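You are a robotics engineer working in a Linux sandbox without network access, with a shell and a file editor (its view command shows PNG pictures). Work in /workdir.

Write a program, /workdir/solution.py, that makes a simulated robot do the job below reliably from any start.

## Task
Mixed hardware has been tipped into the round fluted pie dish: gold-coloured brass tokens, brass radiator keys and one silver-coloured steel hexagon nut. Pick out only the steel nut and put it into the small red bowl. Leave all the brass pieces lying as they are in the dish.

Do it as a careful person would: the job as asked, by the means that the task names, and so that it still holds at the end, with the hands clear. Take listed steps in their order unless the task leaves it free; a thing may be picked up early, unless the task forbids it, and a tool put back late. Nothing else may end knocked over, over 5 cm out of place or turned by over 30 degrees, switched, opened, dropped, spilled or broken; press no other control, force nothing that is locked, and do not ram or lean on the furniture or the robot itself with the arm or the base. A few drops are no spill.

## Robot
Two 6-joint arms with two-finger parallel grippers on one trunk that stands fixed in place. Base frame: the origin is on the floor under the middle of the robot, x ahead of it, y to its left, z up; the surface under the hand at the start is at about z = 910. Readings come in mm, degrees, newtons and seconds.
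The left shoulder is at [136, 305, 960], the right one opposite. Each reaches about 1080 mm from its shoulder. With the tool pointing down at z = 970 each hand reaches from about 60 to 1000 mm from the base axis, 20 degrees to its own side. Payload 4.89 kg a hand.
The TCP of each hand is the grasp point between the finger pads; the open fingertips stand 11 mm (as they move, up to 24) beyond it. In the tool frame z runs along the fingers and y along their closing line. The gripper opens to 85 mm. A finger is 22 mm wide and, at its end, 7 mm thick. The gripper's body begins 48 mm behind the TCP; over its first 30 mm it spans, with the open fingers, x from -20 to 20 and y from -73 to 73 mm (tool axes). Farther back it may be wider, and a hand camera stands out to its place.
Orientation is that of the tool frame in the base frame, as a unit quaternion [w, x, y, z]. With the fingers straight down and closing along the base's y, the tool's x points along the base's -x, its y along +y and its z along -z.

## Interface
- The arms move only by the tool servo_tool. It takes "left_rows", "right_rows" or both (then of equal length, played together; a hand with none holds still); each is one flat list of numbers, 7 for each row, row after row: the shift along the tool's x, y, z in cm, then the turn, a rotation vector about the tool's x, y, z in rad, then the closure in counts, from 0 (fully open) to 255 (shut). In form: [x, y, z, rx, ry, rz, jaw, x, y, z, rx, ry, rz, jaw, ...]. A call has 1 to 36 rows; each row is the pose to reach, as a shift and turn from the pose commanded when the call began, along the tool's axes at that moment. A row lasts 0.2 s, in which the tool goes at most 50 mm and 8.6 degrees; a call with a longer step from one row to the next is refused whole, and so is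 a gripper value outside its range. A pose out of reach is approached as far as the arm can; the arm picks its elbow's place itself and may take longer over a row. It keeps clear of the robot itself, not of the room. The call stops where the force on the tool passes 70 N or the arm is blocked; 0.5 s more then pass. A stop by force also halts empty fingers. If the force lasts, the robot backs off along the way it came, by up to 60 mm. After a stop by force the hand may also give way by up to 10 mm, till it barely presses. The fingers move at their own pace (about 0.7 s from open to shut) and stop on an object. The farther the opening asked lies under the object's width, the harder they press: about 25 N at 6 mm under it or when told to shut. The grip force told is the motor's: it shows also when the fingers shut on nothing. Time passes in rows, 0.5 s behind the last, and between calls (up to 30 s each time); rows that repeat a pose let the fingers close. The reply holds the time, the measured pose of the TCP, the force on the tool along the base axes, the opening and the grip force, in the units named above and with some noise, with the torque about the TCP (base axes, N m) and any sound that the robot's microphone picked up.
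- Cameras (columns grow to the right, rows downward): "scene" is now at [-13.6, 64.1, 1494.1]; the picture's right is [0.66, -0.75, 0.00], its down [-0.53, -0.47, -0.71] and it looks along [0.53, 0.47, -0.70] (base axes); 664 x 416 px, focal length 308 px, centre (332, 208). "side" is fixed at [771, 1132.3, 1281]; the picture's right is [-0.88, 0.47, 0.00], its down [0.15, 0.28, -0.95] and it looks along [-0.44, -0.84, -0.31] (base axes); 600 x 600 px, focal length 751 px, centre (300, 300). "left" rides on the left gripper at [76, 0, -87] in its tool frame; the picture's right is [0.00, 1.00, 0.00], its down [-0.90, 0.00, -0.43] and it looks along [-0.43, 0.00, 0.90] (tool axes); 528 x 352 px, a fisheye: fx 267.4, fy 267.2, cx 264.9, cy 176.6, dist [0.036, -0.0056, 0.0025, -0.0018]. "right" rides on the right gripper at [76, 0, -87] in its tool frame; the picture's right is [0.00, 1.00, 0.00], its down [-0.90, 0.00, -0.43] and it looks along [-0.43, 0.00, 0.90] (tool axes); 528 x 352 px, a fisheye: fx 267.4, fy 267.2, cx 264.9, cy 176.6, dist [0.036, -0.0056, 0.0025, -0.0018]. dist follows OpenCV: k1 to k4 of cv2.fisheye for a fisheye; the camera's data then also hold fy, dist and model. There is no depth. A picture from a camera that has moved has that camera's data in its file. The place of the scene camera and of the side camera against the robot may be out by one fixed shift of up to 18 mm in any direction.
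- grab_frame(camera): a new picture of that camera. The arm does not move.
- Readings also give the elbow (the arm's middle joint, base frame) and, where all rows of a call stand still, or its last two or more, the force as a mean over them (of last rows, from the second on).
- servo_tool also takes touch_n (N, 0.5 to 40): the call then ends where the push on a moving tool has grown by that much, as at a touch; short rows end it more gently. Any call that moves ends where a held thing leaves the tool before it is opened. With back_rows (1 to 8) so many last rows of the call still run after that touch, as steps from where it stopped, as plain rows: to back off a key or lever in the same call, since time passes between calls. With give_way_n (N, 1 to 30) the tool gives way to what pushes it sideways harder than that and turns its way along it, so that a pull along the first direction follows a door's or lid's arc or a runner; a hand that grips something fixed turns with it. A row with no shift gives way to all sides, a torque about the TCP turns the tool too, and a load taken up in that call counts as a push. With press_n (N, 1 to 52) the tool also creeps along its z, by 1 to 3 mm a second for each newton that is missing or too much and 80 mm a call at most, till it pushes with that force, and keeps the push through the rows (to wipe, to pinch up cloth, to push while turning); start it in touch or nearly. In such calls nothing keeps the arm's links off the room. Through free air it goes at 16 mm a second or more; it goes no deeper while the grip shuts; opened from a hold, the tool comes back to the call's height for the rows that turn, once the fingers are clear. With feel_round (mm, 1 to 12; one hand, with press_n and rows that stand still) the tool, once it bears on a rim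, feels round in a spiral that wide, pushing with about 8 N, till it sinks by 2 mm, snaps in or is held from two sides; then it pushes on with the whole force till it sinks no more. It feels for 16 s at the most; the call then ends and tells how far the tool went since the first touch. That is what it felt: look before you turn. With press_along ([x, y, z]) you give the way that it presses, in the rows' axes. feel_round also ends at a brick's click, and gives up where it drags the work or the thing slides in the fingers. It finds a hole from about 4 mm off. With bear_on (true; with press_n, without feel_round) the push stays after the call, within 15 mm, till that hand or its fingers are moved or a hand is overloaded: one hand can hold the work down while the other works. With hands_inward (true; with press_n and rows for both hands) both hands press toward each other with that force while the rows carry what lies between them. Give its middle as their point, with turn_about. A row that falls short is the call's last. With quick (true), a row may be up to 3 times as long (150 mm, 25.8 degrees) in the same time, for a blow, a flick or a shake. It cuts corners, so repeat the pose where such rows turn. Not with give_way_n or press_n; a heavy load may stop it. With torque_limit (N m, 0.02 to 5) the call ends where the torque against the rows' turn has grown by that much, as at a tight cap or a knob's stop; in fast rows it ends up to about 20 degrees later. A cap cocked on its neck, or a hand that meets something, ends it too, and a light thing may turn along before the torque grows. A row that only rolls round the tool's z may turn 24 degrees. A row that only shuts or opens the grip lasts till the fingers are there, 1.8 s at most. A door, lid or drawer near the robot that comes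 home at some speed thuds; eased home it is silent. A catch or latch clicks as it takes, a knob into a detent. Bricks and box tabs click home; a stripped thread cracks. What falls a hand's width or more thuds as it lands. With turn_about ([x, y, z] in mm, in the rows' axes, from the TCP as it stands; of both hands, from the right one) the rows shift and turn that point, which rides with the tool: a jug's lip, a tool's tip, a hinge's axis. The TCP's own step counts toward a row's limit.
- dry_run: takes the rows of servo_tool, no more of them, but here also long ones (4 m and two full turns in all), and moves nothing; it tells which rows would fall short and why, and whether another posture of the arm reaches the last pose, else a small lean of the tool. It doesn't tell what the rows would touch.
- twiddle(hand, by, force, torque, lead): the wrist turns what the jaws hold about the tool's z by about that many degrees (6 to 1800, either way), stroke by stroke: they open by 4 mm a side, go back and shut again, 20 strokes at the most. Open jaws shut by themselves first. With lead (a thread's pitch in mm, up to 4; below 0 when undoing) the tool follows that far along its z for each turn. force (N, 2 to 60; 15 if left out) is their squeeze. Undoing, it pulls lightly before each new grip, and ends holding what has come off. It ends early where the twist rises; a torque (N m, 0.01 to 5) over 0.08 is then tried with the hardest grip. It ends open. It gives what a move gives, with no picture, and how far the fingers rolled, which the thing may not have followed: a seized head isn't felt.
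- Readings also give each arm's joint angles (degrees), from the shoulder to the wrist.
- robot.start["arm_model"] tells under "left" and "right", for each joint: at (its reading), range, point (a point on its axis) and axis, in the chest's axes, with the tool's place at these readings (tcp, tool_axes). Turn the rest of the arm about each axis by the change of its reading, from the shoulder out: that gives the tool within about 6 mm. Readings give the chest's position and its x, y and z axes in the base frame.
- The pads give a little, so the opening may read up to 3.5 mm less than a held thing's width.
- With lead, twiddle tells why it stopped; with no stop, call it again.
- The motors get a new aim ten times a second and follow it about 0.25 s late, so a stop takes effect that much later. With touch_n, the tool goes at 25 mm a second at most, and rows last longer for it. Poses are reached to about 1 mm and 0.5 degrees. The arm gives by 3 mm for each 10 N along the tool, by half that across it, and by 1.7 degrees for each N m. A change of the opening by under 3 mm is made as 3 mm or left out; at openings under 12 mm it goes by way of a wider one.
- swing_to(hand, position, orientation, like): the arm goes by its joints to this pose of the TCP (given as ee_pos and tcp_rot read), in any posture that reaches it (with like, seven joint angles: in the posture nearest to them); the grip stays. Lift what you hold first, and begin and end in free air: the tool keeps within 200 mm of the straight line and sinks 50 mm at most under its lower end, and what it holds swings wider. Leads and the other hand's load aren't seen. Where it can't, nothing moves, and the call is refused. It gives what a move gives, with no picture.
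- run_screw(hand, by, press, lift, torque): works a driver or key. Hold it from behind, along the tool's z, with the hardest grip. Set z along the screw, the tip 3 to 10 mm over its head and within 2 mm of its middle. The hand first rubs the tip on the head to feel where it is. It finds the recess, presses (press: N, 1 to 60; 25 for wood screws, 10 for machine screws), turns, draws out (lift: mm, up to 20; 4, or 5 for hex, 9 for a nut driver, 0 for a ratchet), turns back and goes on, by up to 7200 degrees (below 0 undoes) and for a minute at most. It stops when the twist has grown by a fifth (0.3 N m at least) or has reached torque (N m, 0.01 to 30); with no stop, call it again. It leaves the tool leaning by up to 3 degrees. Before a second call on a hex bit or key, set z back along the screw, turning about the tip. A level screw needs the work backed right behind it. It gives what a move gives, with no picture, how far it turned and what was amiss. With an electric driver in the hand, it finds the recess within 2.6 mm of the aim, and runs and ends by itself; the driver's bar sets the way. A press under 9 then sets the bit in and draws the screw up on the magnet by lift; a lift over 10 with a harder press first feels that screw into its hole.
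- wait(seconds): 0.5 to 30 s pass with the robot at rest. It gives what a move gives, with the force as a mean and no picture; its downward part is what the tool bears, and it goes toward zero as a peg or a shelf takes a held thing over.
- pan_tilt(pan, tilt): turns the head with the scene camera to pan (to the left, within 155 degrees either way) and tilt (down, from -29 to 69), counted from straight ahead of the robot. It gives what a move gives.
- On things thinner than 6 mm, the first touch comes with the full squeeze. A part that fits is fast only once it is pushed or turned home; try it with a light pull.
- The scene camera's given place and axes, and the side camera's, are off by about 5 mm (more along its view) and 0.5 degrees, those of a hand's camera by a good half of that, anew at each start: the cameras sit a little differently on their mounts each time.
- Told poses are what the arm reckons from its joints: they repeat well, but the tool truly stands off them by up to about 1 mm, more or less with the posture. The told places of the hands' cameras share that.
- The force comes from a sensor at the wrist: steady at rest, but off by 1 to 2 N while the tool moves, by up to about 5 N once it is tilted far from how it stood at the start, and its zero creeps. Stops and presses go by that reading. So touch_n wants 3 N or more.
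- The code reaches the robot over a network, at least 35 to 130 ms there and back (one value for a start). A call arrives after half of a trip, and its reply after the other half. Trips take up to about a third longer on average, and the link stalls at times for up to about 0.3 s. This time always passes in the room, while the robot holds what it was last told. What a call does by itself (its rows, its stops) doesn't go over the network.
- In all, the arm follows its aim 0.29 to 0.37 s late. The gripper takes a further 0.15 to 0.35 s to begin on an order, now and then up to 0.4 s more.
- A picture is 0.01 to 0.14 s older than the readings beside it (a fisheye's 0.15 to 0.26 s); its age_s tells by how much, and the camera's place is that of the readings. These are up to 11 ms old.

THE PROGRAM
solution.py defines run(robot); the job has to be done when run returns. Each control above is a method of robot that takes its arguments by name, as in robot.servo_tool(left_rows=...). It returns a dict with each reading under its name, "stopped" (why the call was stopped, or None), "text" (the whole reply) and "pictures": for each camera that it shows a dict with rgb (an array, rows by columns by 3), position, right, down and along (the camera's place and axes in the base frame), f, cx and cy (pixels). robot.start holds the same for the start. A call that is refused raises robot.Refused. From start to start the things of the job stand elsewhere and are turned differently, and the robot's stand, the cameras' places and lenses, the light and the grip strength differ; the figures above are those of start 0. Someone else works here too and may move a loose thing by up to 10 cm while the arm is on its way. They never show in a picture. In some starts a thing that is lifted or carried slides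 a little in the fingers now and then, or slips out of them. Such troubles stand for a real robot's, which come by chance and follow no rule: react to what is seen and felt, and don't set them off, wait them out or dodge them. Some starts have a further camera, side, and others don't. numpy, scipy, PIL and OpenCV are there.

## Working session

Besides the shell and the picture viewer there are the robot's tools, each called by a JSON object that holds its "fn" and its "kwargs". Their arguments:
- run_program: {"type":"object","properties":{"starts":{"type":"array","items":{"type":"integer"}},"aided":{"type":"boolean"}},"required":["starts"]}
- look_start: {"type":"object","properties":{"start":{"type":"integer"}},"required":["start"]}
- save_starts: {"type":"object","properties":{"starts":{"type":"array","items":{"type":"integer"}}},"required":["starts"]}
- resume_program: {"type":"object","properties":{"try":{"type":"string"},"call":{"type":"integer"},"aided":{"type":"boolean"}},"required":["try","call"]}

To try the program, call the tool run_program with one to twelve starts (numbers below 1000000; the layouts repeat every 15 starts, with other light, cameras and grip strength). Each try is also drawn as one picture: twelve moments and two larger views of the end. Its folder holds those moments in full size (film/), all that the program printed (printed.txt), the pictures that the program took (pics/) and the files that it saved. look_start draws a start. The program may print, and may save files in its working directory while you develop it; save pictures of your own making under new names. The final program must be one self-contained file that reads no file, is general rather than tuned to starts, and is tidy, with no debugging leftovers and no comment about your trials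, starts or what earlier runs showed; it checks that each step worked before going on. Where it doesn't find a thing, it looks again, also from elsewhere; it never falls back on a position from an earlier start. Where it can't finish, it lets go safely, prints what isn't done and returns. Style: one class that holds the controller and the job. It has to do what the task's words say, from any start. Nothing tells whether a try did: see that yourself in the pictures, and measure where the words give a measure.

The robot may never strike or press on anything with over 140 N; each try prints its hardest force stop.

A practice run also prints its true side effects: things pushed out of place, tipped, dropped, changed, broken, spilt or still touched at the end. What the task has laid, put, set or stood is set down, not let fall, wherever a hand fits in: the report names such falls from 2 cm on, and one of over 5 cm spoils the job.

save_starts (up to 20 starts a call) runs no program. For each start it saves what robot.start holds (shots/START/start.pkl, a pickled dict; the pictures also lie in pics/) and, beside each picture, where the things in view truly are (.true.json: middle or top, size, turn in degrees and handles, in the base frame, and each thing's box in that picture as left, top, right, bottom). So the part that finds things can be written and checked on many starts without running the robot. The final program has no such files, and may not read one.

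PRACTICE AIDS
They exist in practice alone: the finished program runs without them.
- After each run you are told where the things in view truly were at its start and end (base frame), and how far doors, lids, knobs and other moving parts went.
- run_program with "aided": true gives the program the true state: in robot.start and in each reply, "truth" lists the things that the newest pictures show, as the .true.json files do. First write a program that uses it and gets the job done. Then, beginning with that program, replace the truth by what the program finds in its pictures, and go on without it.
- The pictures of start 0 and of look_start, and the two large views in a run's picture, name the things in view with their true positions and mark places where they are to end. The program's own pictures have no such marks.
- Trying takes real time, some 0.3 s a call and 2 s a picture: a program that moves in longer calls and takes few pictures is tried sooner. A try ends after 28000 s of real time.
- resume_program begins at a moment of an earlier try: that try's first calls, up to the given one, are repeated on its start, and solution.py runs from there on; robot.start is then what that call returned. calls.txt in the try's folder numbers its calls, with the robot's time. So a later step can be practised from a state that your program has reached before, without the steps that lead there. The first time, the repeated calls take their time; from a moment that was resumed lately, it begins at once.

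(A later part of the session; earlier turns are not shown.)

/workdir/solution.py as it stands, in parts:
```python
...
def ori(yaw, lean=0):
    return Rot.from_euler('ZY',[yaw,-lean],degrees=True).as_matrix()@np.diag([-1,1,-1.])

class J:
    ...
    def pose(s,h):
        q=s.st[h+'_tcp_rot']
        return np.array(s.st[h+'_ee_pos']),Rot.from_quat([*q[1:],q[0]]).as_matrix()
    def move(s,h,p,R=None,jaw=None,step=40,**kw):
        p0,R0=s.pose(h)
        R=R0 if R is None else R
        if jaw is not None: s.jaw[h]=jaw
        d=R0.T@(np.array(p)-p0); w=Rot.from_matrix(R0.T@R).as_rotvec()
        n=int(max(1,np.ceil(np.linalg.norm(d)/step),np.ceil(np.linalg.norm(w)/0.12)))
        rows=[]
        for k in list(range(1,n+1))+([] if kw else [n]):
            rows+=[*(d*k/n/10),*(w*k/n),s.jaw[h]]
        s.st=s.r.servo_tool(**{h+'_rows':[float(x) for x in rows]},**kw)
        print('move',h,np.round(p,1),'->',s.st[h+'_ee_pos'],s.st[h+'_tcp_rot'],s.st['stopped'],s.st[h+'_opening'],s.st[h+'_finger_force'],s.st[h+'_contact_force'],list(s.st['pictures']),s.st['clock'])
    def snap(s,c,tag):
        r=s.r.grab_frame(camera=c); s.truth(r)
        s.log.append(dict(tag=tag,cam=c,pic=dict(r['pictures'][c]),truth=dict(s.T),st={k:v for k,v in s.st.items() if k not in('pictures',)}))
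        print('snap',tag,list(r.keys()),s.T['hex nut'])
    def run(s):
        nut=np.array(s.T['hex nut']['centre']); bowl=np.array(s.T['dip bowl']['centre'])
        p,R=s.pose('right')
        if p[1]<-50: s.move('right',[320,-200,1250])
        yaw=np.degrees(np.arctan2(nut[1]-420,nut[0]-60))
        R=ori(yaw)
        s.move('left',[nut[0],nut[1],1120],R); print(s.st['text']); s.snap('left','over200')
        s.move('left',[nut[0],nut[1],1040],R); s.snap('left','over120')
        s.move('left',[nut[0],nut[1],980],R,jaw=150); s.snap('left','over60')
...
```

View /workdir/s.png

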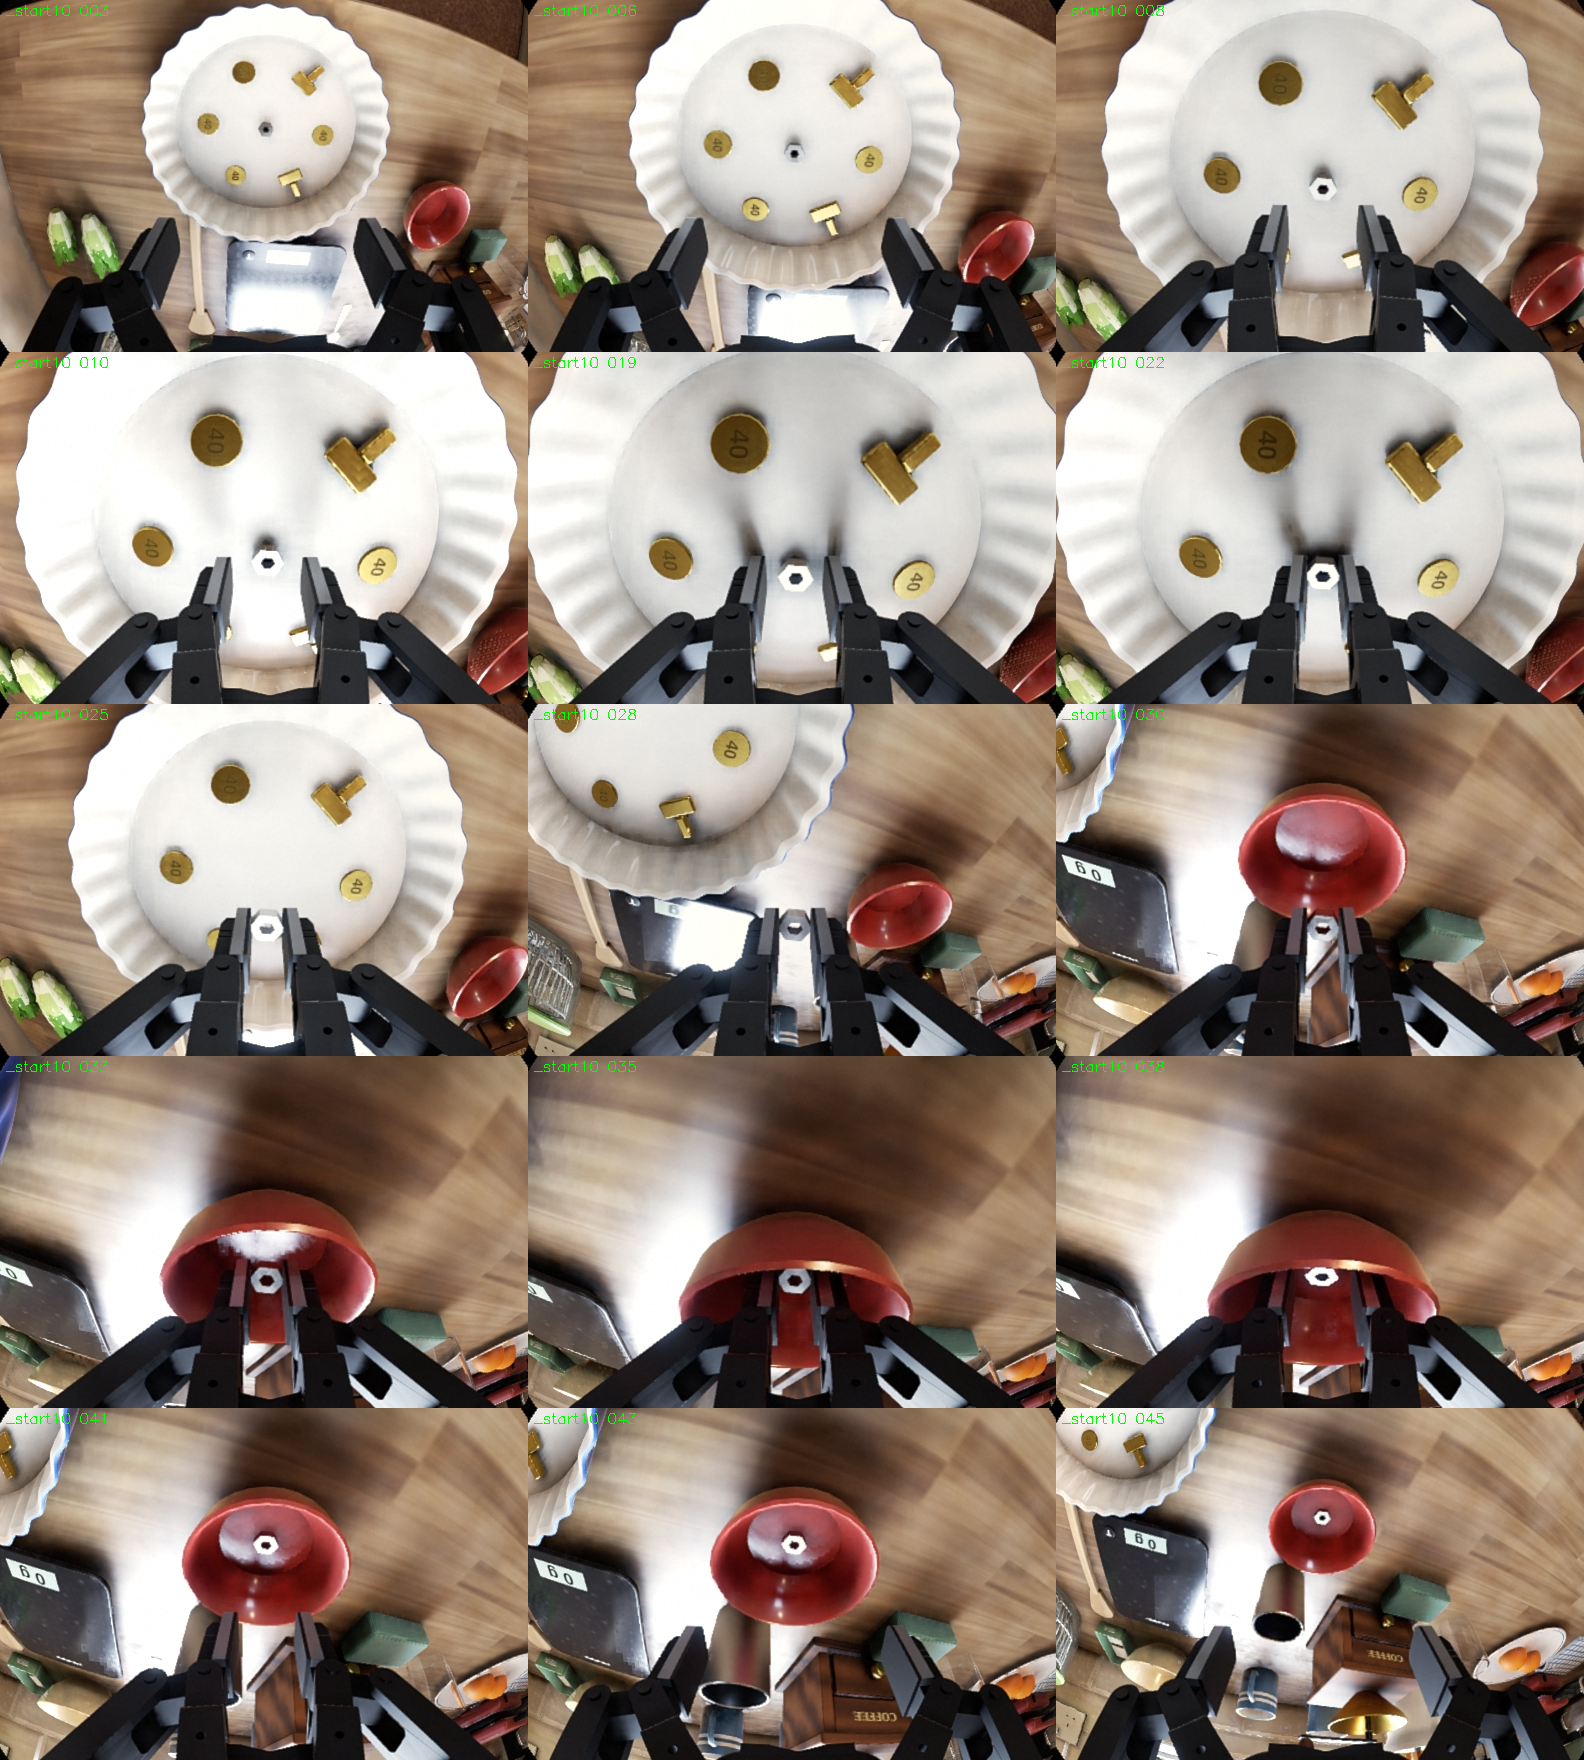

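```bash
cd /workdir; cp solution.py explore1.py; python - <<'E'
s=open('explore1.py').read()
i=s.index('    def run(s):')
s=s[:i].replace("print('snap',tag,list(r.keys()),s.T['hex nut'])","print('snap',tag,s.T['hex nut']['centre'],s.T['hex nut']['tilt'],s.T['dip bowl']['centre'],s.T.get('pie dish',{}).get('centre'))").replace("s.st['stopped'],s.st[h+'_opening']","(s.st['stopped'] or '')[:150],s.st[h+'_opening']")+'''    def c(s,n): return np.array(s.T[n]['centre'])
    def run(s):
        rng=np.random.default_rng(int(s.st['left_ee_pos'][0]*10))
        p,R=s.pose('right')
        if p[1]<-50: s.move('right',[320,-200,1250])
        try:
          for att in range(3):
            nut=s.c('hex nut')
            yaw=np.degrees(np.arctan2(nut[1]-420,nut[0]-60))
            ln=max(0,(np.hypot(nut[0]-60,nut[1]-420)-790)/4)
            R=ori(yaw,ln)
            s.move('left',nut-180*R[:,2],R); s.snap('left','over180'); nut=s.c('hex nut')
            R=ori(yaw+rng.uniform(-30,30),ln/2)
            s.move('left',nut-70*R[:,2],R,jaw=150); s.snap('left','over70'); nut=s.c('hex nut')
            s.move('left',nut-36*R[:,2],R)
            s.move('left',nut-15*R[:,2],R,step=2,touch_n=4); s.snap('left','touch')
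            p,_=s.pose('left')
            s.move('left',p+[0,0,1],R,jaw=255)
            s.move('left',[p[0],p[1],1000],R,step=25); s.snap('left','lift')
            if s.st['left_opening']<8 or s.st['stopped']: s.move('left',[p[0],p[1],1000],R,jaw=0); continue
            ok=True
            for k in range(2):
                bowl=s.c('dip bowl')
                yaw=np.degrees(np.arctan2(bowl[1]-420,bowl[0]-60))
                R=ori(yaw,max(0,(np.hypot(bowl[0]-60,bowl[1]-420)-845)/4.5)); u=R[:,2]
                s.move('left',np.r_[bowl[:2],977]-24*u,R,step=25); s.snap('left','bowlhover')
                if s.st['left_opening']<8 or s.st['stopped']: ok=False; break
                if np.linalg.norm(s.c('dip bowl')-bowl)<4: break
            if ok:
                s.move('left',np.r_[bowl[:2],930]-24*u,R,step=20)
                ok=not(s.st['left_opening']<8 or s.st['stopped'])
            if ok:
                s.move('left',np.r_[bowl[:2],905]-24*u,R,step=2,touch_n=4); s.snap('left','bowl0')
                p,_=s.pose('left')
                s.move('left',p+[0,0,1],R,jaw=170)
                s.move('left',np.r_[bowl[:2],1020]-24*u,R); s.snap('left','after')
                break
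            print('LOST', s.st['text'])
            s.move('left',s.pose('left')[0]+[0,0,20],jaw=0); s.snap('left','lost')
            if np.linalg.norm(s.c('hex nut')-bowl)<45: break
        finally:
            pickle.dump(s.log,open('log.pkl','wb'))
def run(robot):
    J(robot).run()
'''
open('solution.py','w').write(s)
E
cp solution.py explore2.py
```

```text
(no output)
```

{"fn": "run_program", "kwargs": {"starts": [100,101,102,103,104,105,106,107,108,109,110,111], "aided": true}}

```text
start 100: the program ran to its end; ended at 24 s after 19 calls; force stops 0; side effects: none; picture: runs/003_start100/film.png
truly, at the start (base frame, mm): hex nut middle [679.0, -85.0, 920.0], turned -45.0 degrees; dip bowl middle [911.0, 32.0, 930.0], turned 155.0 degrees; dryer token middle [615.0, -64.0, 918.0], turned -45.0 degrees; dryer token middle [633.0, -131.0, 918.0], turned -45.0 degrees
truly, at the end (base frame, mm): hex nut middle [908.0, 32.0, 918.0], turned -46.0 degrees; dip bowl middle [911.0, 32.0, 930.0], turned 155.0 degrees; bean measure middle [979.0, -53.0, 950.0], turned -45.0 degrees; coffee mill crank middle [1083.0, -49.0, 1106.0], turned to -0.0 degrees (shut 0.0, open 360.0); worktop sponge middle [1075.0, 99.0, 925.0]; dryer token middle [725.0, -39.0, 918.0], turned -45.0 degrees; coffee mill drawer middle [1116.0, 15.0, 941.0], slid to 0.0 (shut 0.0, open 85.0); radiator key middle [752.0, -101.0, 921.0], turned -15.0 degrees; hand coffee mill middle [1131.0, 0.0, 992.0], turned -135.0 degrees; radiator key middle [664.0, -12.0, 921.0], turned 95.0 degrees; pie dish middle [679.0, -85.0, 932.0], turned -45.0 degrees; kitchen scale tare button middle [798.0, -211.0, 929.0], slid to -0.0 (shut 0.0, open 2.0); kitchen scale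 middle [898.0, -233.0, 919.0], turned -135.0 degrees; dryer token middle [700.0, -148.0, 918.0], turned -45.0 degrees; glass middle [1188.0, 156.0, 955.0], turned -45.0 degrees; dryer token middle [615.0, -64.0, 918.0], turned -45.0 degrees
truly, parts that move: bowl cupboard drawer slides from 0 (shut) to 400 (open) mm: 0 at the start, 0 to 0 on the way, 0 at the end; coffee mill crank turns from 0 (shut) to 360 (open) degrees: -0 at the start, -0 to -0 on the way, -0 at the end; kitchen scale tare button slides from 0 (shut) to 2 (open) mm: -0 at the start, -0 to -0 on the way, -0 at the end; coffee mill drawer slides from 0 (shut) to 85 (open) mm: 0 at the start, 0 to 0 on the way, 0 at the end; baking chest top drawer slides from 0 (shut) to 400 (open) mm: 0 at the start, 0 to 0 on the way, 0 at the end
move right [ 320 -200 1250] -> [319.6, -200.0, 1249.6] [0.0, 0.0, 1.0, 0.001]  85.3 0.0 [-0.5, 0.6, -0.6] [] 1.5
move left [ 673.6  -80.6 1099.9] -> [672.9, -80.7, 1099.8] [0.019, 0.335, 0.942, -0.006]  85.3 0.2 [-0.2, -0.3, 0.1] [] 4.7
snap over180 [679.0, -85.0, 920.0] 0 [911.0, 32.0, 930.0] [679.0, -85.0, 932.0]
move left [677.9 -84.2 990. ] -> [678.4, -83.9, 990.3] [0.008, 0.312, 0.95, -0.005]  35.7 0.0 [0.3, -0.5, 0.2] [] 6.9
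snap over70 [679.0, -85.0, 920.0] 0 [911.0, 32.0, 930.0] [679.0, -85.0, 932.0]
move left [678.4 -84.6 956. ] -> [678.4, -84.7, 955.5] [0.008, 0.312, 0.95, 0.0]  35.7 0.0 [0.3, -0.3, -0.3] [] 8.0
move left [678.8 -84.8 935. ] -> [678.8, -85.1, 940.6] [0.009, 0.312, 0.95, -0.004] stopped in row 10 (left hand): the force on the tool changed by as much as was asked; the commanded pose now lies on the row's line, as far along as t 35.7 0.0 [-0.5, 0.1, 0.9] [] 10.7
snap touch [679.0, -85.0, 920.0] 0 [911.0, 32.0, 930.0] [679.0, -85.0, 932.0]
move left [678.8 -85.1 941.6] -> [678.9, -85.2, 941.9] [0.009, 0.312, 0.95, -0.004]  16.8 36.4 [0.1, 0.0, 0.9] [] 12.5
move left [ 678.8  -85.1 1000. ] -> [678.2, -85.1, 999.5] [0.01, 0.312, 0.95, 0.0]  16.8 36.8 [0.3, -0.1, -0.2] [] 13.9
snap lift [678.0, -85.0, 978.0] 0 [911.0, 32.0, 930.0] [679.0, -85.0, 932.0]
move left [903.5  35.4 999.5] -> [903.2, 35.7, 999.1] [0.171, 0.21, 0.962, -0.039]  15.9 36.6 [0.9, -0.9, -0.2] [] 17.1
snap bowlhover [910.0, 33.0, 979.0] 19 [911.0, 32.0, 930.0] [679.0, -85.0, 932.0]
move left [903.5  35.4 952.5] -> [904.5, 35.2, 952.5] [0.171, 0.21, 0.962, -0.039]  15.9 36.0 [1.1, -1.1, 0.2] [] 18.7
move left [903.5  35.4 927.5] -> [903.6, 35.3, 941.5] [0.171, 0.21, 0.962, -0.038] stopped in row 9 (left hand): the force on the tool changed by as much as was asked; the commanded pose now lies on the row's line, as far along as th 15.9 37.0 [1.2, -1.0, 0.9] [] 21.2
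snap bowl0 [910.0, 33.0, 921.0] 19 [911.0, 32.0, 930.0] [679.0, -85.0, 932.0]
move left [903.6  35.3 942.5] -> [903.7, 35.1, 942.3] [0.167, 0.206, 0.964, -0.033]  28.7 0.0 [1.4, -0.9, 0.1] [] 22.4
move left [ 903.5   35.4 1042.5] -> [902.8, 36.3, 1042.8] [0.172, 0.21, 0.962, -0.038]  28.7 0.1 [1.1, -1.2, -0.4] [] 23.9
snap after [908.0, 32.0, 918.0] 0 [911.0, 32.0, 930.0] [679.0, -85.0, 932.0]

start 101: the program ran to its end; ended at 24 s after 19 calls; force stops 0; side effects: none; picture: runs/003_start101/film.png
truly, at the start (base frame, mm): hex nut middle [644.0, -120.0, 920.0], turned -45.0 degrees; dip bowl middle [826.0, 107.0, 930.0], turned 159.0 degrees; dryer token middle [598.0, -166.0, 918.0], turned -45.0 degrees; dryer token middle [580.0, -99.0, 918.0], turned -45.0 degrees; pie dish middle [644.0, -120.0, 932.0], turned -45.0 degrees; dryer token middle [665.0, -184.0, 918.0], turned -45.0 degrees; lettuce heart middle [614.0, -422.0, 933.0], turned -37.0 degrees; lettuce heart middle [560.0, -475.0, 933.0], turned -51.0 degrees; radiator key middle [629.0, -47.0, 921.0], turned 95.0 degrees; radiator key middle [716.0, -137.0, 921.0], turned -15.0 degrees; dryer token middle [689.0, -74.0, 918.0], turned -45.0 degrees
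truly, at the end (base frame, mm): hex nut middle [826.0, 108.0, 918.0], turned 0.0 degrees; dip bowl middle [826.0, 107.0, 930.0], turned 159.0 degrees; worktop sponge middle [1039.0, 64.0, 925.0]; bean measure middle [944.0, -88.0, 950.0], turned -45.0 degrees; dryer token middle [689.0, -74.0, 918.0], turned -45.0 degrees; radiator key middle [629.0, -47.0, 921.0], turned 95.0 degrees; radiator key middle [716.0, -137.0, 921.0], turned -15.0 degrees; coffee mill crank middle [1047.0, -84.0, 1106.0], turned to -0.0 degrees (shut 0.0, open 360.0); coffee mill drawer middle [1081.0, -19.0, 941.0], slid to 0.0 (shut 0.0, open 85.0); pie dish middle [644.0, -120.0, 932.0], turned -45.0 degrees; hand coffee mill middle [1096.0, -35.0, 992.0], turned -135.0 degrees; glass middle [1153.0, 121.0, 955.0], turned -45.0 degrees; dryer token middle [580.0, -99.0, 918.0], turned -45.0 degrees; baking chest top drawer middle [1017.0, 184.0, 755.0], slid to 0.0 (shut 0.0, open 400.0); dryer token middle [665.0, -184.0, 918.0], turned -45.0 degrees; kitchen scale tare button middle [763.0, -246.0, 929.0], slid to -0.0 (shut 0.0, open 2.0)
truly, parts that move: kitchen scale tare button slides from 0 (shut) to 2 (open) mm: -0 at the start, -0 to -0 on the way, -0 at the end; bowl cupboard drawer slides from 0 (shut) to 400 (open) mm: 0 at the start, 0 to 0 on the way, 0 at the end; coffee mill drawer slides from 0 (shut) to 85 (open) mm: 0 at the start, 0 to 0 on the way, 0 at the end; coffee mill crank turns from 0 (shut) to 360 (open) degrees: -0 at the start, -0 to -0 on the way, -0 at the end; baking chest top drawer slides from 0 (shut) to 400 (open) mm: 0 at the start, 0 to 0 on the way, 0 at the end
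move right [ 320 -200 1250] -> [319.6, -199.8, 1250.0] [0.001, 0.0, 1.0, 0.001]  85.2 0.0 [-0.2, 0.0, 0.0] [] 1.5
move left [ 640.9 -117.1 1100. ] -> [640.5, -118.1, 1100.1] [0.009, 0.366, 0.931, -0.004]  85.2 0.0 [-0.2, -0.1, 0.0] [] 4.5
snap over180 [644.0, -120.0, 920.0] 0 [826.0, 107.0, 930.0] [644.0, -120.0, 932.0]
move left [ 643.7 -119.2  990. ] -> [644.8, -119.0, 989.8] [0.006, 0.556, 0.831, -0.003]  35.2 0.1 [0.0, 0.3, 0.3] [] 6.3
snap over70 [644.0, -120.0, 920.0] 0 [826.0, 107.0, 930.0] [644.0, -120.0, 932.0]
move left [ 643.8 -119.6  956. ] -> [643.1, -119.9, 956.2] [0.006, 0.555, 0.832, -0.003]  35.2 0.0 [0.0, 0.6, 0.4] [] 7.4
move left [ 643.9 -119.8  935. ] -> [643.9, -119.4, 940.2] [0.006, 0.555, 0.832, -0.003] stopped in row 11 (left hand): the force on the tool changed by as much as was asked; the commanded pose now lies on the row's line, as far along as t 35.2 0.1 [0.4, 0.3, 0.9] [] 10.3
snap touch [644.0, -120.0, 920.0] 0 [826.0, 107.0, 930.0] [644.0, -120.0, 932.0]
move left [ 643.9 -119.4  941.2] -> [643.9, -119.7, 941.4] [0.006, 0.555, 0.832, -0.003]  15.6 26.0 [-0.3, 0.2, 1.2] [] 12.0
move left [ 643.9 -119.4 1000. ] -> [644.2, -119.0, 1000.1] [0.002, 0.555, 0.832, -0.006]  15.6 25.7 [0.0, -0.2, 0.0] [] 13.5
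snap lift [645.0, -119.0, 979.0] 1 [826.0, 107.0, 930.0] [644.0, -120.0, 932.0]
move left [ 826.  107. 1001.] -> [827.3, 105.9, 1001.5] [0.003, 0.195, 0.981, 0.003]  15.6 25.6 [-0.3, -0.3, 0.1] [] 16.8
snap bowlhover [828.0, 106.0, 980.0] 1 [826.0, 107.0, 930.0] [644.0, -120.0, 932.0]
move left [826. 107. 954.] -> [825.8, 107.1, 954.0] [-0.001, 0.195, 0.981, -0.003]  15.6 25.8 [0.1, 0.3, 0.5] [] 18.4
move left [826. 107. 929.] -> [825.8, 106.8, 939.2] [-0.001, 0.192, 0.981, -0.002] stopped in row 11 (left hand): the force on the tool changed by as much as was asked; the commanded pose now lies on the row's line, as far along as t 15.6 26.0 [0.0, 0.0, 1.1] [] 21.1
snap bowl0 [826.0, 107.0, 918.0] 1 [826.0, 107.0, 930.0] [644.0, -120.0, 932.0]
move left [825.8 106.8 940.2] -> [825.8, 107.0, 940.1] [-0.002, 0.192, 0.981, 0.002]  28.9 0.0 [-0.2, 0.3, 0.3] [] 22.8
move left [ 826.  107. 1044.] -> [825.6, 106.5, 1044.1] [0.001, 0.192, 0.981, 0.002]  28.9 0.0 [-0.1, 0.1, -0.2] [] 24.3
snap after [826.0, 108.0, 918.0] 0 [826.0, 107.0, 930.0] [644.0, -120.0, 932.0]

start 102: the program ran to its end; ended at 26 s after 19 calls; force stops 0; side effects: none; picture: runs/003_start102/film.png
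truly, at the start (base frame, mm): hex nut middle [679.0, -85.0, 920.0], turned -45.0 degrees; dip bowl middle [837.0, 177.0, 930.0], turned 86.0 degrees; dryer token middle [633.0, -131.0, 918.0], turned -45.0 degrees; dryer token middle [615.0, -64.0, 918.0], turned -45.0 degrees; pie dish middle [679.0, -85.0, 932.0], turned -45.0 degrees; dryer token middle [700.0, -148.0, 918.0], turned -45.0 degrees; radiator key middle [664.0, -12.0, 921.0], turned 95.0 degrees; radiator key middle [752.0, -101.0, 921.0], turned -15.0 degrees; dryer token middle [725.0, -39.0, 918.0], turned -45.0 degrees; lettuce heart middle [649.0, -387.0, 933.0], turned -37.0 degrees; kitchen scale tare button middle [798.0, -211.0, 929.0], slid to -0.0 (shut 0.0, open 2.0); lettuce heart middle [596.0, -440.0, 933.0], turned -51.0 degrees; wooden spoon middle [809.0, -331.0, 916.0], turned -45.0 degrees; bowl cupboard drawer middle [627.0, -206.0, 755.0], slid to 0.0 (shut 0.0, open 400.0)
truly, at the end (base frame, mm): hex nut middle [836.0, 177.0, 918.0], turned -24.0 degrees; dip bowl middle [837.0, 177.0, 930.0], turned 86.0 degrees; dryer token middle [725.0, -39.0, 918.0], turned -45.0 degrees; worktop sponge middle [1075.0, 99.0, 925.0]; radiator key middle [664.0, -12.0, 921.0], turned 95.0 degrees; bean measure middle [979.0, -53.0, 950.0], turned -45.0 degrees; radiator key middle [752.0, -101.0, 921.0], turned -15.0 degrees; pie dish middle [679.0, -85.0, 932.0], turned -45.0 degrees; coffee mill drawer middle [1116.0, 15.0, 941.0], slid to 0.0 (shut 0.0, open 85.0); coffee mill crank middle [1083.0, -49.0, 1106.0], turned to -0.0 degrees (shut 0.0, open 360.0); dryer token middle [615.0, -64.0, 918.0], turned -45.0 degrees; hand coffee mill middle [1131.0, 0.0, 992.0], turned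 -135.0 degrees; baking chest top drawer middle [1052.0, 219.0, 755.0], slid to 0.0 (shut 0.0, open 400.0); glass middle [1188.0, 156.0, 955.0], turned -45.0 degrees; dryer token middle [700.0, -148.0, 918.0], turned -45.0 degrees; dryer token middle [633.0, -131.0, 918.0], turned -45.0 degrees
truly, parts that move: kitchen scale tare button slides from 0 (shut) to 2 (open) mm: -0 at the start, -0 to -0 on the way, -0 at the end; bowl cupboard drawer slides from 0 (shut) to 400 (open) mm: 0 at the start, 0 to 0 on the way, 0 at the end; coffee mill drawer slides from 0 (shut) to 85 (open) mm: 0 at the start, 0 to 0 on the way, 0 at the end; baking chest top drawer slides from 0 (shut) to 400 (open) mm: 0 at the start, 0 to 0 on the way, 0 at the end; coffee mill crank turns from 0 (shut) to 360 (open) degrees: -0 at the start, -0 to -0 on the way, -0 at the end
move right [ 320 -200 1250] -> [320.0, -200.2, 1249.7] [0.001, 0.0, 1.0, 0.0]  85.3 0.1 [0.4, 0.4, -0.1] [] 2.1
move left [ 673.6  -80.6 1099.9] -> [672.7, -80.5, 1099.4] [0.018, 0.336, 0.942, -0.006]  85.3 0.1 [0.7, 0.4, 0.5] [] 5.2
snap over180 [679.0, -85.0, 920.0] 0 [837.0, 177.0, 930.0] [679.0, -85.0, 932.0]
move left [678.  -84.1 990. ] -> [679.2, -83.7, 990.7] [0.01, 0.336, 0.942, -0.003]  35.7 0.1 [0.5, -0.1, 0.1] [] 7.5
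snap over70 [679.0, -85.0, 920.0] 0 [837.0, 177.0, 930.0] [679.0, -85.0, 932.0]
move left [678.5 -84.6 956. ] -> [677.9, -85.4, 956.0] [0.01, 0.34, 0.94, -0.003]  35.7 0.0 [0.3, 0.5, 0.2] [] 8.8
move left [678.8 -84.8 935. ] -> [678.9, -84.7, 940.7] [0.01, 0.34, 0.94, -0.003] stopped in row 11 (left hand): the force on the tool changed by as much as was asked; the commanded pose now lies on the row's line, as far along as t 35.7 0.1 [0.5, 0.4, 0.5] [] 11.6
snap touch [679.0, -85.0, 920.0] 0 [837.0, 177.0, 930.0] [679.0, -85.0, 932.0]
move left [678.9 -84.7 941.7] -> [678.9, -85.1, 942.0] [0.007, 0.336, 0.942, -0.005]  16.7 31.7 [-0.1, 0.6, 0.6] [] 12.8
move left [ 678.9  -84.7 1000. ] -> [678.7, -84.0, 999.2] [0.006, 0.34, 0.941, -0.003]  16.7 31.8 [0.0, 0.7, -0.7] [] 14.4
snap lift [679.0, -84.0, 978.0] 0 [837.0, 177.0, 930.0] [679.0, -85.0, 932.0]
move left [ 837.  177. 1001.] -> [837.1, 176.5, 1001.9] [0.001, 0.153, 0.988, -0.001]  16.7 31.9 [0.1, -0.1, -0.4] [] 18.1
snap bowlhover [837.0, 177.0, 980.0] 1 [837.0, 177.0, 930.0] [679.0, -85.0, 932.0]
move left [837. 177. 954.] -> [836.9, 176.9, 953.9] [0.003, 0.149, 0.989, 0.0]  16.7 32.1 [0.7, 0.4, -0.2] [] 19.7
move left [837. 177. 929.] -> [836.8, 176.9, 939.4] [0.002, 0.149, 0.989, 0.0] stopped in row 10 (left hand): the force on the tool changed by as much as was asked; the commanded pose now lies on the row's line, as far along as t 16.7 31.8 [0.5, 0.7, 1.1] [] 22.4
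snap bowl0 [836.0, 177.0, 918.0] 1 [837.0, 177.0, 930.0] [679.0, -85.0, 932.0]
move left [836.8 176.9 940.4] -> [836.9, 177.8, 940.7] [-0.002, 0.152, 0.988, 0.0]  28.6 0.1 [0.6, -0.1, -0.3] [] 24.4
move left [ 837.  177. 1044.] -> [836.5, 176.4, 1044.2] [-0.002, 0.152, 0.988, 0.0]  28.6 0.0 [0.8, 0.2, -0.4] [] 26.0
snap after [836.0, 177.0, 918.0] 0 [837.0, 177.0, 930.0] [679.0, -85.0, 932.0]

start 103: the program ran to its end; ended at 36 s after 30 calls; force stops 0; side effects: none; picture: runs/003_start103/film.png
truly, at the start (base frame, mm): hex nut middle [679.0, -85.0, 920.0], turned -45.0 degrees; dip bowl middle [913.0, 77.0, 930.0], turned -50.0 degrees; radiator key middle [664.0, -12.0, 921.0], turned 95.0 degrees; dryer token middle [615.0, -64.0, 918.0], turned -45.0 degrees; dryer token middle [633.0, -131.0, 918.0], turned -45.0 degrees
truly, at the end (base frame, mm): hex nut middle [912.0, 78.0, 918.0], turned -45.0 degrees; dip bowl middle [913.0, 77.0, 930.0], turned -50.0 degrees; bean measure middle [979.0, -53.0, 950.0], turned -45.0 degrees; worktop sponge middle [1075.0, 99.0, 925.0]; coffee mill crank middle [1083.0, -49.0, 1106.0], turned to -0.0 degrees (shut 0.0, open 360.0); coffee mill drawer middle [1116.0, 15.0, 941.0], slid to 0.0 (shut 0.0, open 85.0); dryer token middle [725.0, -39.0, 918.0], turned -45.0 degrees; hand coffee mill middle [1131.0, 0.0, 992.0], turned -135.0 degrees; radiator key middle [752.0, -101.0, 921.0], turned -15.0 degrees; radiator key middle [664.0, -12.0, 921.0], turned 95.0 degrees; pie dish middle [679.0, -85.0, 932.0], turned -45.0 degrees; glass middle [1188.0, 156.0, 955.0], turned -45.0 degrees; kitchen scale tare button middle [798.0, -211.0, 929.0], slid to -0.0 (shut 0.0, open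 2.0); dryer token middle [700.0, -148.0, 918.0], turned -45.0 degrees; kitchen scale middle [898.0, -233.0, 919.0], turned -135.0 degrees; dryer token middle [615.0, -64.0, 918.0], turned -45.0 degrees
truly, parts that move: bowl cupboard drawer slides from 0 (shut) to 400 (open) mm: 0 at the start, 0 to 0 on the way, 0 at the end; coffee mill crank turns from 0 (shut) to 360 (open) degrees: -0 at the start, -0 to -0 on the way, -0 at the end; kitchen scale tare button slides from 0 (shut) to 2 (open) mm: -0 at the start, -0 to -0 on the way, -0 at the end; coffee mill drawer slides from 0 (shut) to 85 (open) mm: 0 at the start, 0 to 0 on the way, 0 at the end; baking chest top drawer slides from 0 (shut) to 400 (open) mm: 0 at the start, 0 to 0 on the way, 0 at the end
8 1000. ] -> [678.9, -84.9, 999.7] [0.01, 0.227, 0.974, -0.003]  0.0 33.6 [0.0, -0.1, -0.4] [] 13.0
snap lift [661.0, -146.0, 920.0] 0 [913.0, 77.0, 930.0] [679.0, -85.0, 932.0]
move left [ 678.7  -84.8 1000. ] -> [679.1, -84.9, 999.9] [0.009, 0.223, 0.975, 0.001]  85.1 0.0 [0.2, 0.2, -0.4] [] 14.9
move left [ 640.7 -126.9 1097.8] -> [640.1, -126.6, 1098.2] [0.072, 0.368, 0.927, -0.031]  85.1 0.0 [0.3, 0.5, -0.8] [] 16.4
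snap over180 [661.0, -146.0, 920.0] 0 [913.0, 77.0, 930.0] [679.0, -85.0, 932.0]
move left [ 655.8 -144.6  989.8] -> [655.7, -144.5, 989.7] [0.039, 0.135, 0.99, -0.004]  34.6 0.2 [0.3, 0.3, 0.3] [] 18.4
snap over70 [661.0, -146.0, 920.0] 0 [913.0, 77.0, 930.0] [679.0, -85.0, 932.0]
move left [ 658.3 -145.3  955.9] -> [658.6, -144.5, 956.1] [0.036, 0.131, 0.991, -0.004]  34.6 0.0 [-0.4, -0.3, -0.1] [] 19.6
move left [ 659.9 -145.7  935. ] -> [659.7, -145.6, 941.2] [0.04, 0.135, 0.99, -0.004] stopped in row 11 (left hand): the force on the tool changed by as much as was asked; the commanded pose now lies on the row's line, as far along as t 34.6 0.2 [0.4, 0.2, 0.7] [] 22.3
snap touch [661.0, -146.0, 920.0] 0 [913.0, 77.0, 930.0] [679.0, -85.0, 932.0]
move left [ 659.7 -145.6  942.2] -> [659.5, -145.5, 942.2] [0.04, 0.135, 0.99, -0.004]  16.5 40.6 [-0.2, 0.2, 0.4] [] 23.5
move left [ 659.7 -145.6 1000. ] -> [660.1, -145.1, 1000.1] [0.037, 0.135, 0.99, -0.009]  16.5 40.8 [0.1, -0.3, -0.7] [] 25.0
snap lift [661.0, -145.0, 978.0] 1 [913.0, 77.0, 930.0] [679.0, -85.0, 932.0]
move left [ 906.7   79.5 1000. ] -> [905.2, 80.7, 999.6] [0.142, 0.184, 0.972, -0.026]  16.5 40.4 [0.3, 0.3, -0.4] [] 28.8
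snap bowlhover [911.0, 79.0, 978.0] 12 [913.0, 77.0, 930.0] [679.0, -85.0, 932.0]
move left [906.7  79.5 953. ] -> [906.7, 79.3, 953.5] [0.142, 0.189, 0.971, -0.026]  16.5 40.7 [-0.1, 0.6, 0.6] [] 30.4
move left [906.7  79.5 928. ] -> [906.6, 79.5, 941.1] [0.14, 0.189, 0.972, -0.027] stopped in row 10 (left hand): the force on the tool changed by as much as was asked; the commanded pose now lies on the row's line, as far along as t 16.5 40.9 [0.4, -0.1, 0.7] [] 32.9
snap bowl0 [912.0, 78.0, 920.0] 12 [913.0, 77.0, 930.0] [679.0, -85.0, 932.0]
move left [906.6  79.5 942.1] -> [906.7, 79.6, 941.9] [0.14, 0.189, 0.972, -0.027]  28.7 0.1 [0.1, 0.6, -0.1] [] 34.8
move left [ 906.7   79.5 1043. ] -> [906.0, 79.3, 1043.1] [0.14, 0.189, 0.972, -0.027]  28.7 0.1 [0.5, 0.3, -0.5] [] 36.3
snap after [912.0, 78.0, 918.0] 0 [913.0, 77.0, 930.0] [679.0, -85.0, 932.0]

start 104: the program ran to its end; ended at 24 s after 19 calls; force stops 0; side effects: none; picture: runs/003_start104/film.png
truly, at the start (base frame, mm): hex nut middle [714.0, -49.0, 920.0], turned -45.0 degrees; dip bowl middle [826.0, 223.0, 930.0], turned -44.0 degrees; dryer token middle [668.0, -95.0, 918.0], turned -45.0 degrees; dryer token middle [651.0, -28.0, 918.0], turned -45.0 degrees; pie dish middle [714.0, -49.0, 932.0], turned -45.0 degrees
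truly, at the end (base frame, mm): hex nut middle [826.0, 223.0, 918.0], turned -38.0 degrees; dip bowl middle [826.0, 223.0, 930.0], turned -44.0 degrees; dryer token middle [760.0, -3.0, 918.0], turned -45.0 degrees; radiator key middle [699.0, 24.0, 921.0], turned 95.0 degrees; radiator key middle [787.0, -66.0, 921.0], turned -15.0 degrees; pie dish middle [714.0, -49.0, 932.0], turned -45.0 degrees; worktop sponge middle [1110.0, 135.0, 925.0]; bean measure middle [1015.0, -17.0, 950.0], turned -45.0 degrees; dryer token middle [651.0, -28.0, 918.0], turned -45.0 degrees; dryer token middle [735.0, -113.0, 918.0], turned -45.0 degrees; dryer token middle [668.0, -95.0, 918.0], turned -45.0 degrees; coffee mill crank middle [1118.0, -13.0, 1106.0], turned to -0.0 degrees (shut 0.0, open 360.0); coffee mill drawer middle [1151.0, 51.0, 941.0], slid to 0.0 (shut 0.0, open 85.0); baking chest top drawer middle [1088.0, 255.0, 755.0], slid to 0.0 (shut 0.0, open 400.0); hand coffee mill middle [1167.0, 36.0, 992.0], turned -135.0 degrees; glass middle [1223.0, 191.0, 955.0], turned -45.0 degrees
truly, parts that move: fridge door turns from 0 (shut) to 112 (open) degrees: 0 at the start, 0 to 0 on the way, 0 at the end; bowl cupboard drawer slides from 0 (shut) to 400 (open) mm: 0 at the start, 0 to 0 on the way, 0 at the end; coffee mill crank turns from 0 (shut) to 360 (open) degrees: -0 at the start, -0 to -0 on the way, -0 at the end; kitchen scale tare button slides from 0 (shut) to 2 (open) mm: -0 at the start, -0 to -0 on the way, -0 at the end; baking chest top drawer slides from 0 (shut) to 400 (open) mm: 0 at the start, 0 to 0 on the way, 0 at the end; coffee mill drawer slides from 0 (shut) to 85 (open) mm: 0 at the start, 0 to 0 on the way, 0 at the end
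move right [ 320 -200 1250] -> [319.9, -200.3, 1250.5] [0.001, 0.0, 1.0, -0.001]  85.3 0.0 [0.1, 0.2, 0.2] [] 1.7
move left [ 704.6  -42.2 1099.6] -> [704.5, -42.1, 1099.3] [0.031, 0.305, 0.952, -0.01]  85.3 0.0 [-0.5, 0.5, -0.1] [] 4.9
snap over180 [714.0, -49.0, 920.0] 0 [826.0, 223.0, 930.0] [714.0, -49.0, 932.0]
move left [711.9 -48.3 990. ] -> [712.2, -48.4, 989.5] [0.016, 0.165, 0.986, 0.0]  34.7 0.1 [-0.7, 0.2, -0.2] [] 6.5
snap over70 [714.0, -49.0, 920.0] 0 [826.0, 223.0, 930.0] [714.0, -49.0, 932.0]
move left [712.9 -48.6 956. ] -> [712.8, -48.2, 956.4] [0.016, 0.165, 0.986, -0.007]  34.7 0.1 [-0.5, 0.0, -0.6] [] 7.7
move left [713.5 -48.8 935. ] -> [713.5, -48.8, 939.9] [0.017, 0.165, 0.986, -0.001] stopped in row 11 (left hand): the force on the tool changed by as much as was asked; the commanded pose now lies on the row's line, as far along as t 34.7 0.1 [-0.7, 0.6, 0.6] [] 10.5
snap touch [714.0, -49.0, 920.0] 0 [826.0, 223.0, 930.0] [714.0, -49.0, 932.0]
move left [713.5 -48.8 940.9] -> [713.1, -48.9, 941.5] [0.013, 0.165, 0.986, -0.003]  16.0 22.0 [-0.7, -0.3, -0.1] [] 11.9
move left [ 713.5  -48.8 1000. ] -> [713.4, -49.0, 999.0] [0.017, 0.165, 0.986, -0.001]  16.0 22.1 [-0.7, 0.3, -0.5] [] 13.4
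snap lift [715.0, -49.0, 978.0] 0 [826.0, 223.0, 930.0] [714.0, -49.0, 932.0]
move left [ 826.  223. 1001.] -> [825.3, 223.4, 1000.8] [0.0, 0.124, 0.992, -0.003]  16.0 22.4 [-0.6, -0.3, -0.6] [] 16.7
snap bowlhover [826.0, 223.0, 980.0] 2 [826.0, 223.0, 930.0] [714.0, -49.0, 932.0]
move left [826. 223. 954.] -> [826.4, 223.5, 954.1] [0.002, 0.124, 0.992, 0.0]  16.0 21.8 [-0.8, 0.2, 0.1] [] 18.3
move left [826. 223. 929.] -> [825.3, 223.1, 938.9] [0.002, 0.124, 0.992, 0.0] stopped in row 10 (left hand): the force on the tool changed by as much as was asked; the commanded pose now lies on the row's line, as far along as t 16.0 21.9 [-0.4, 0.1, 0.4] [] 20.8
snap bowl0 [826.0, 223.0, 918.0] 1 [826.0, 223.0, 930.0] [714.0, -49.0, 932.0]
move left [825.3 223.1 939.9] -> [825.4, 223.2, 940.1] [-0.004, 0.129, 0.992, 0.001]  28.9 0.0 [-0.6, 0.2, -0.1] [] 22.6
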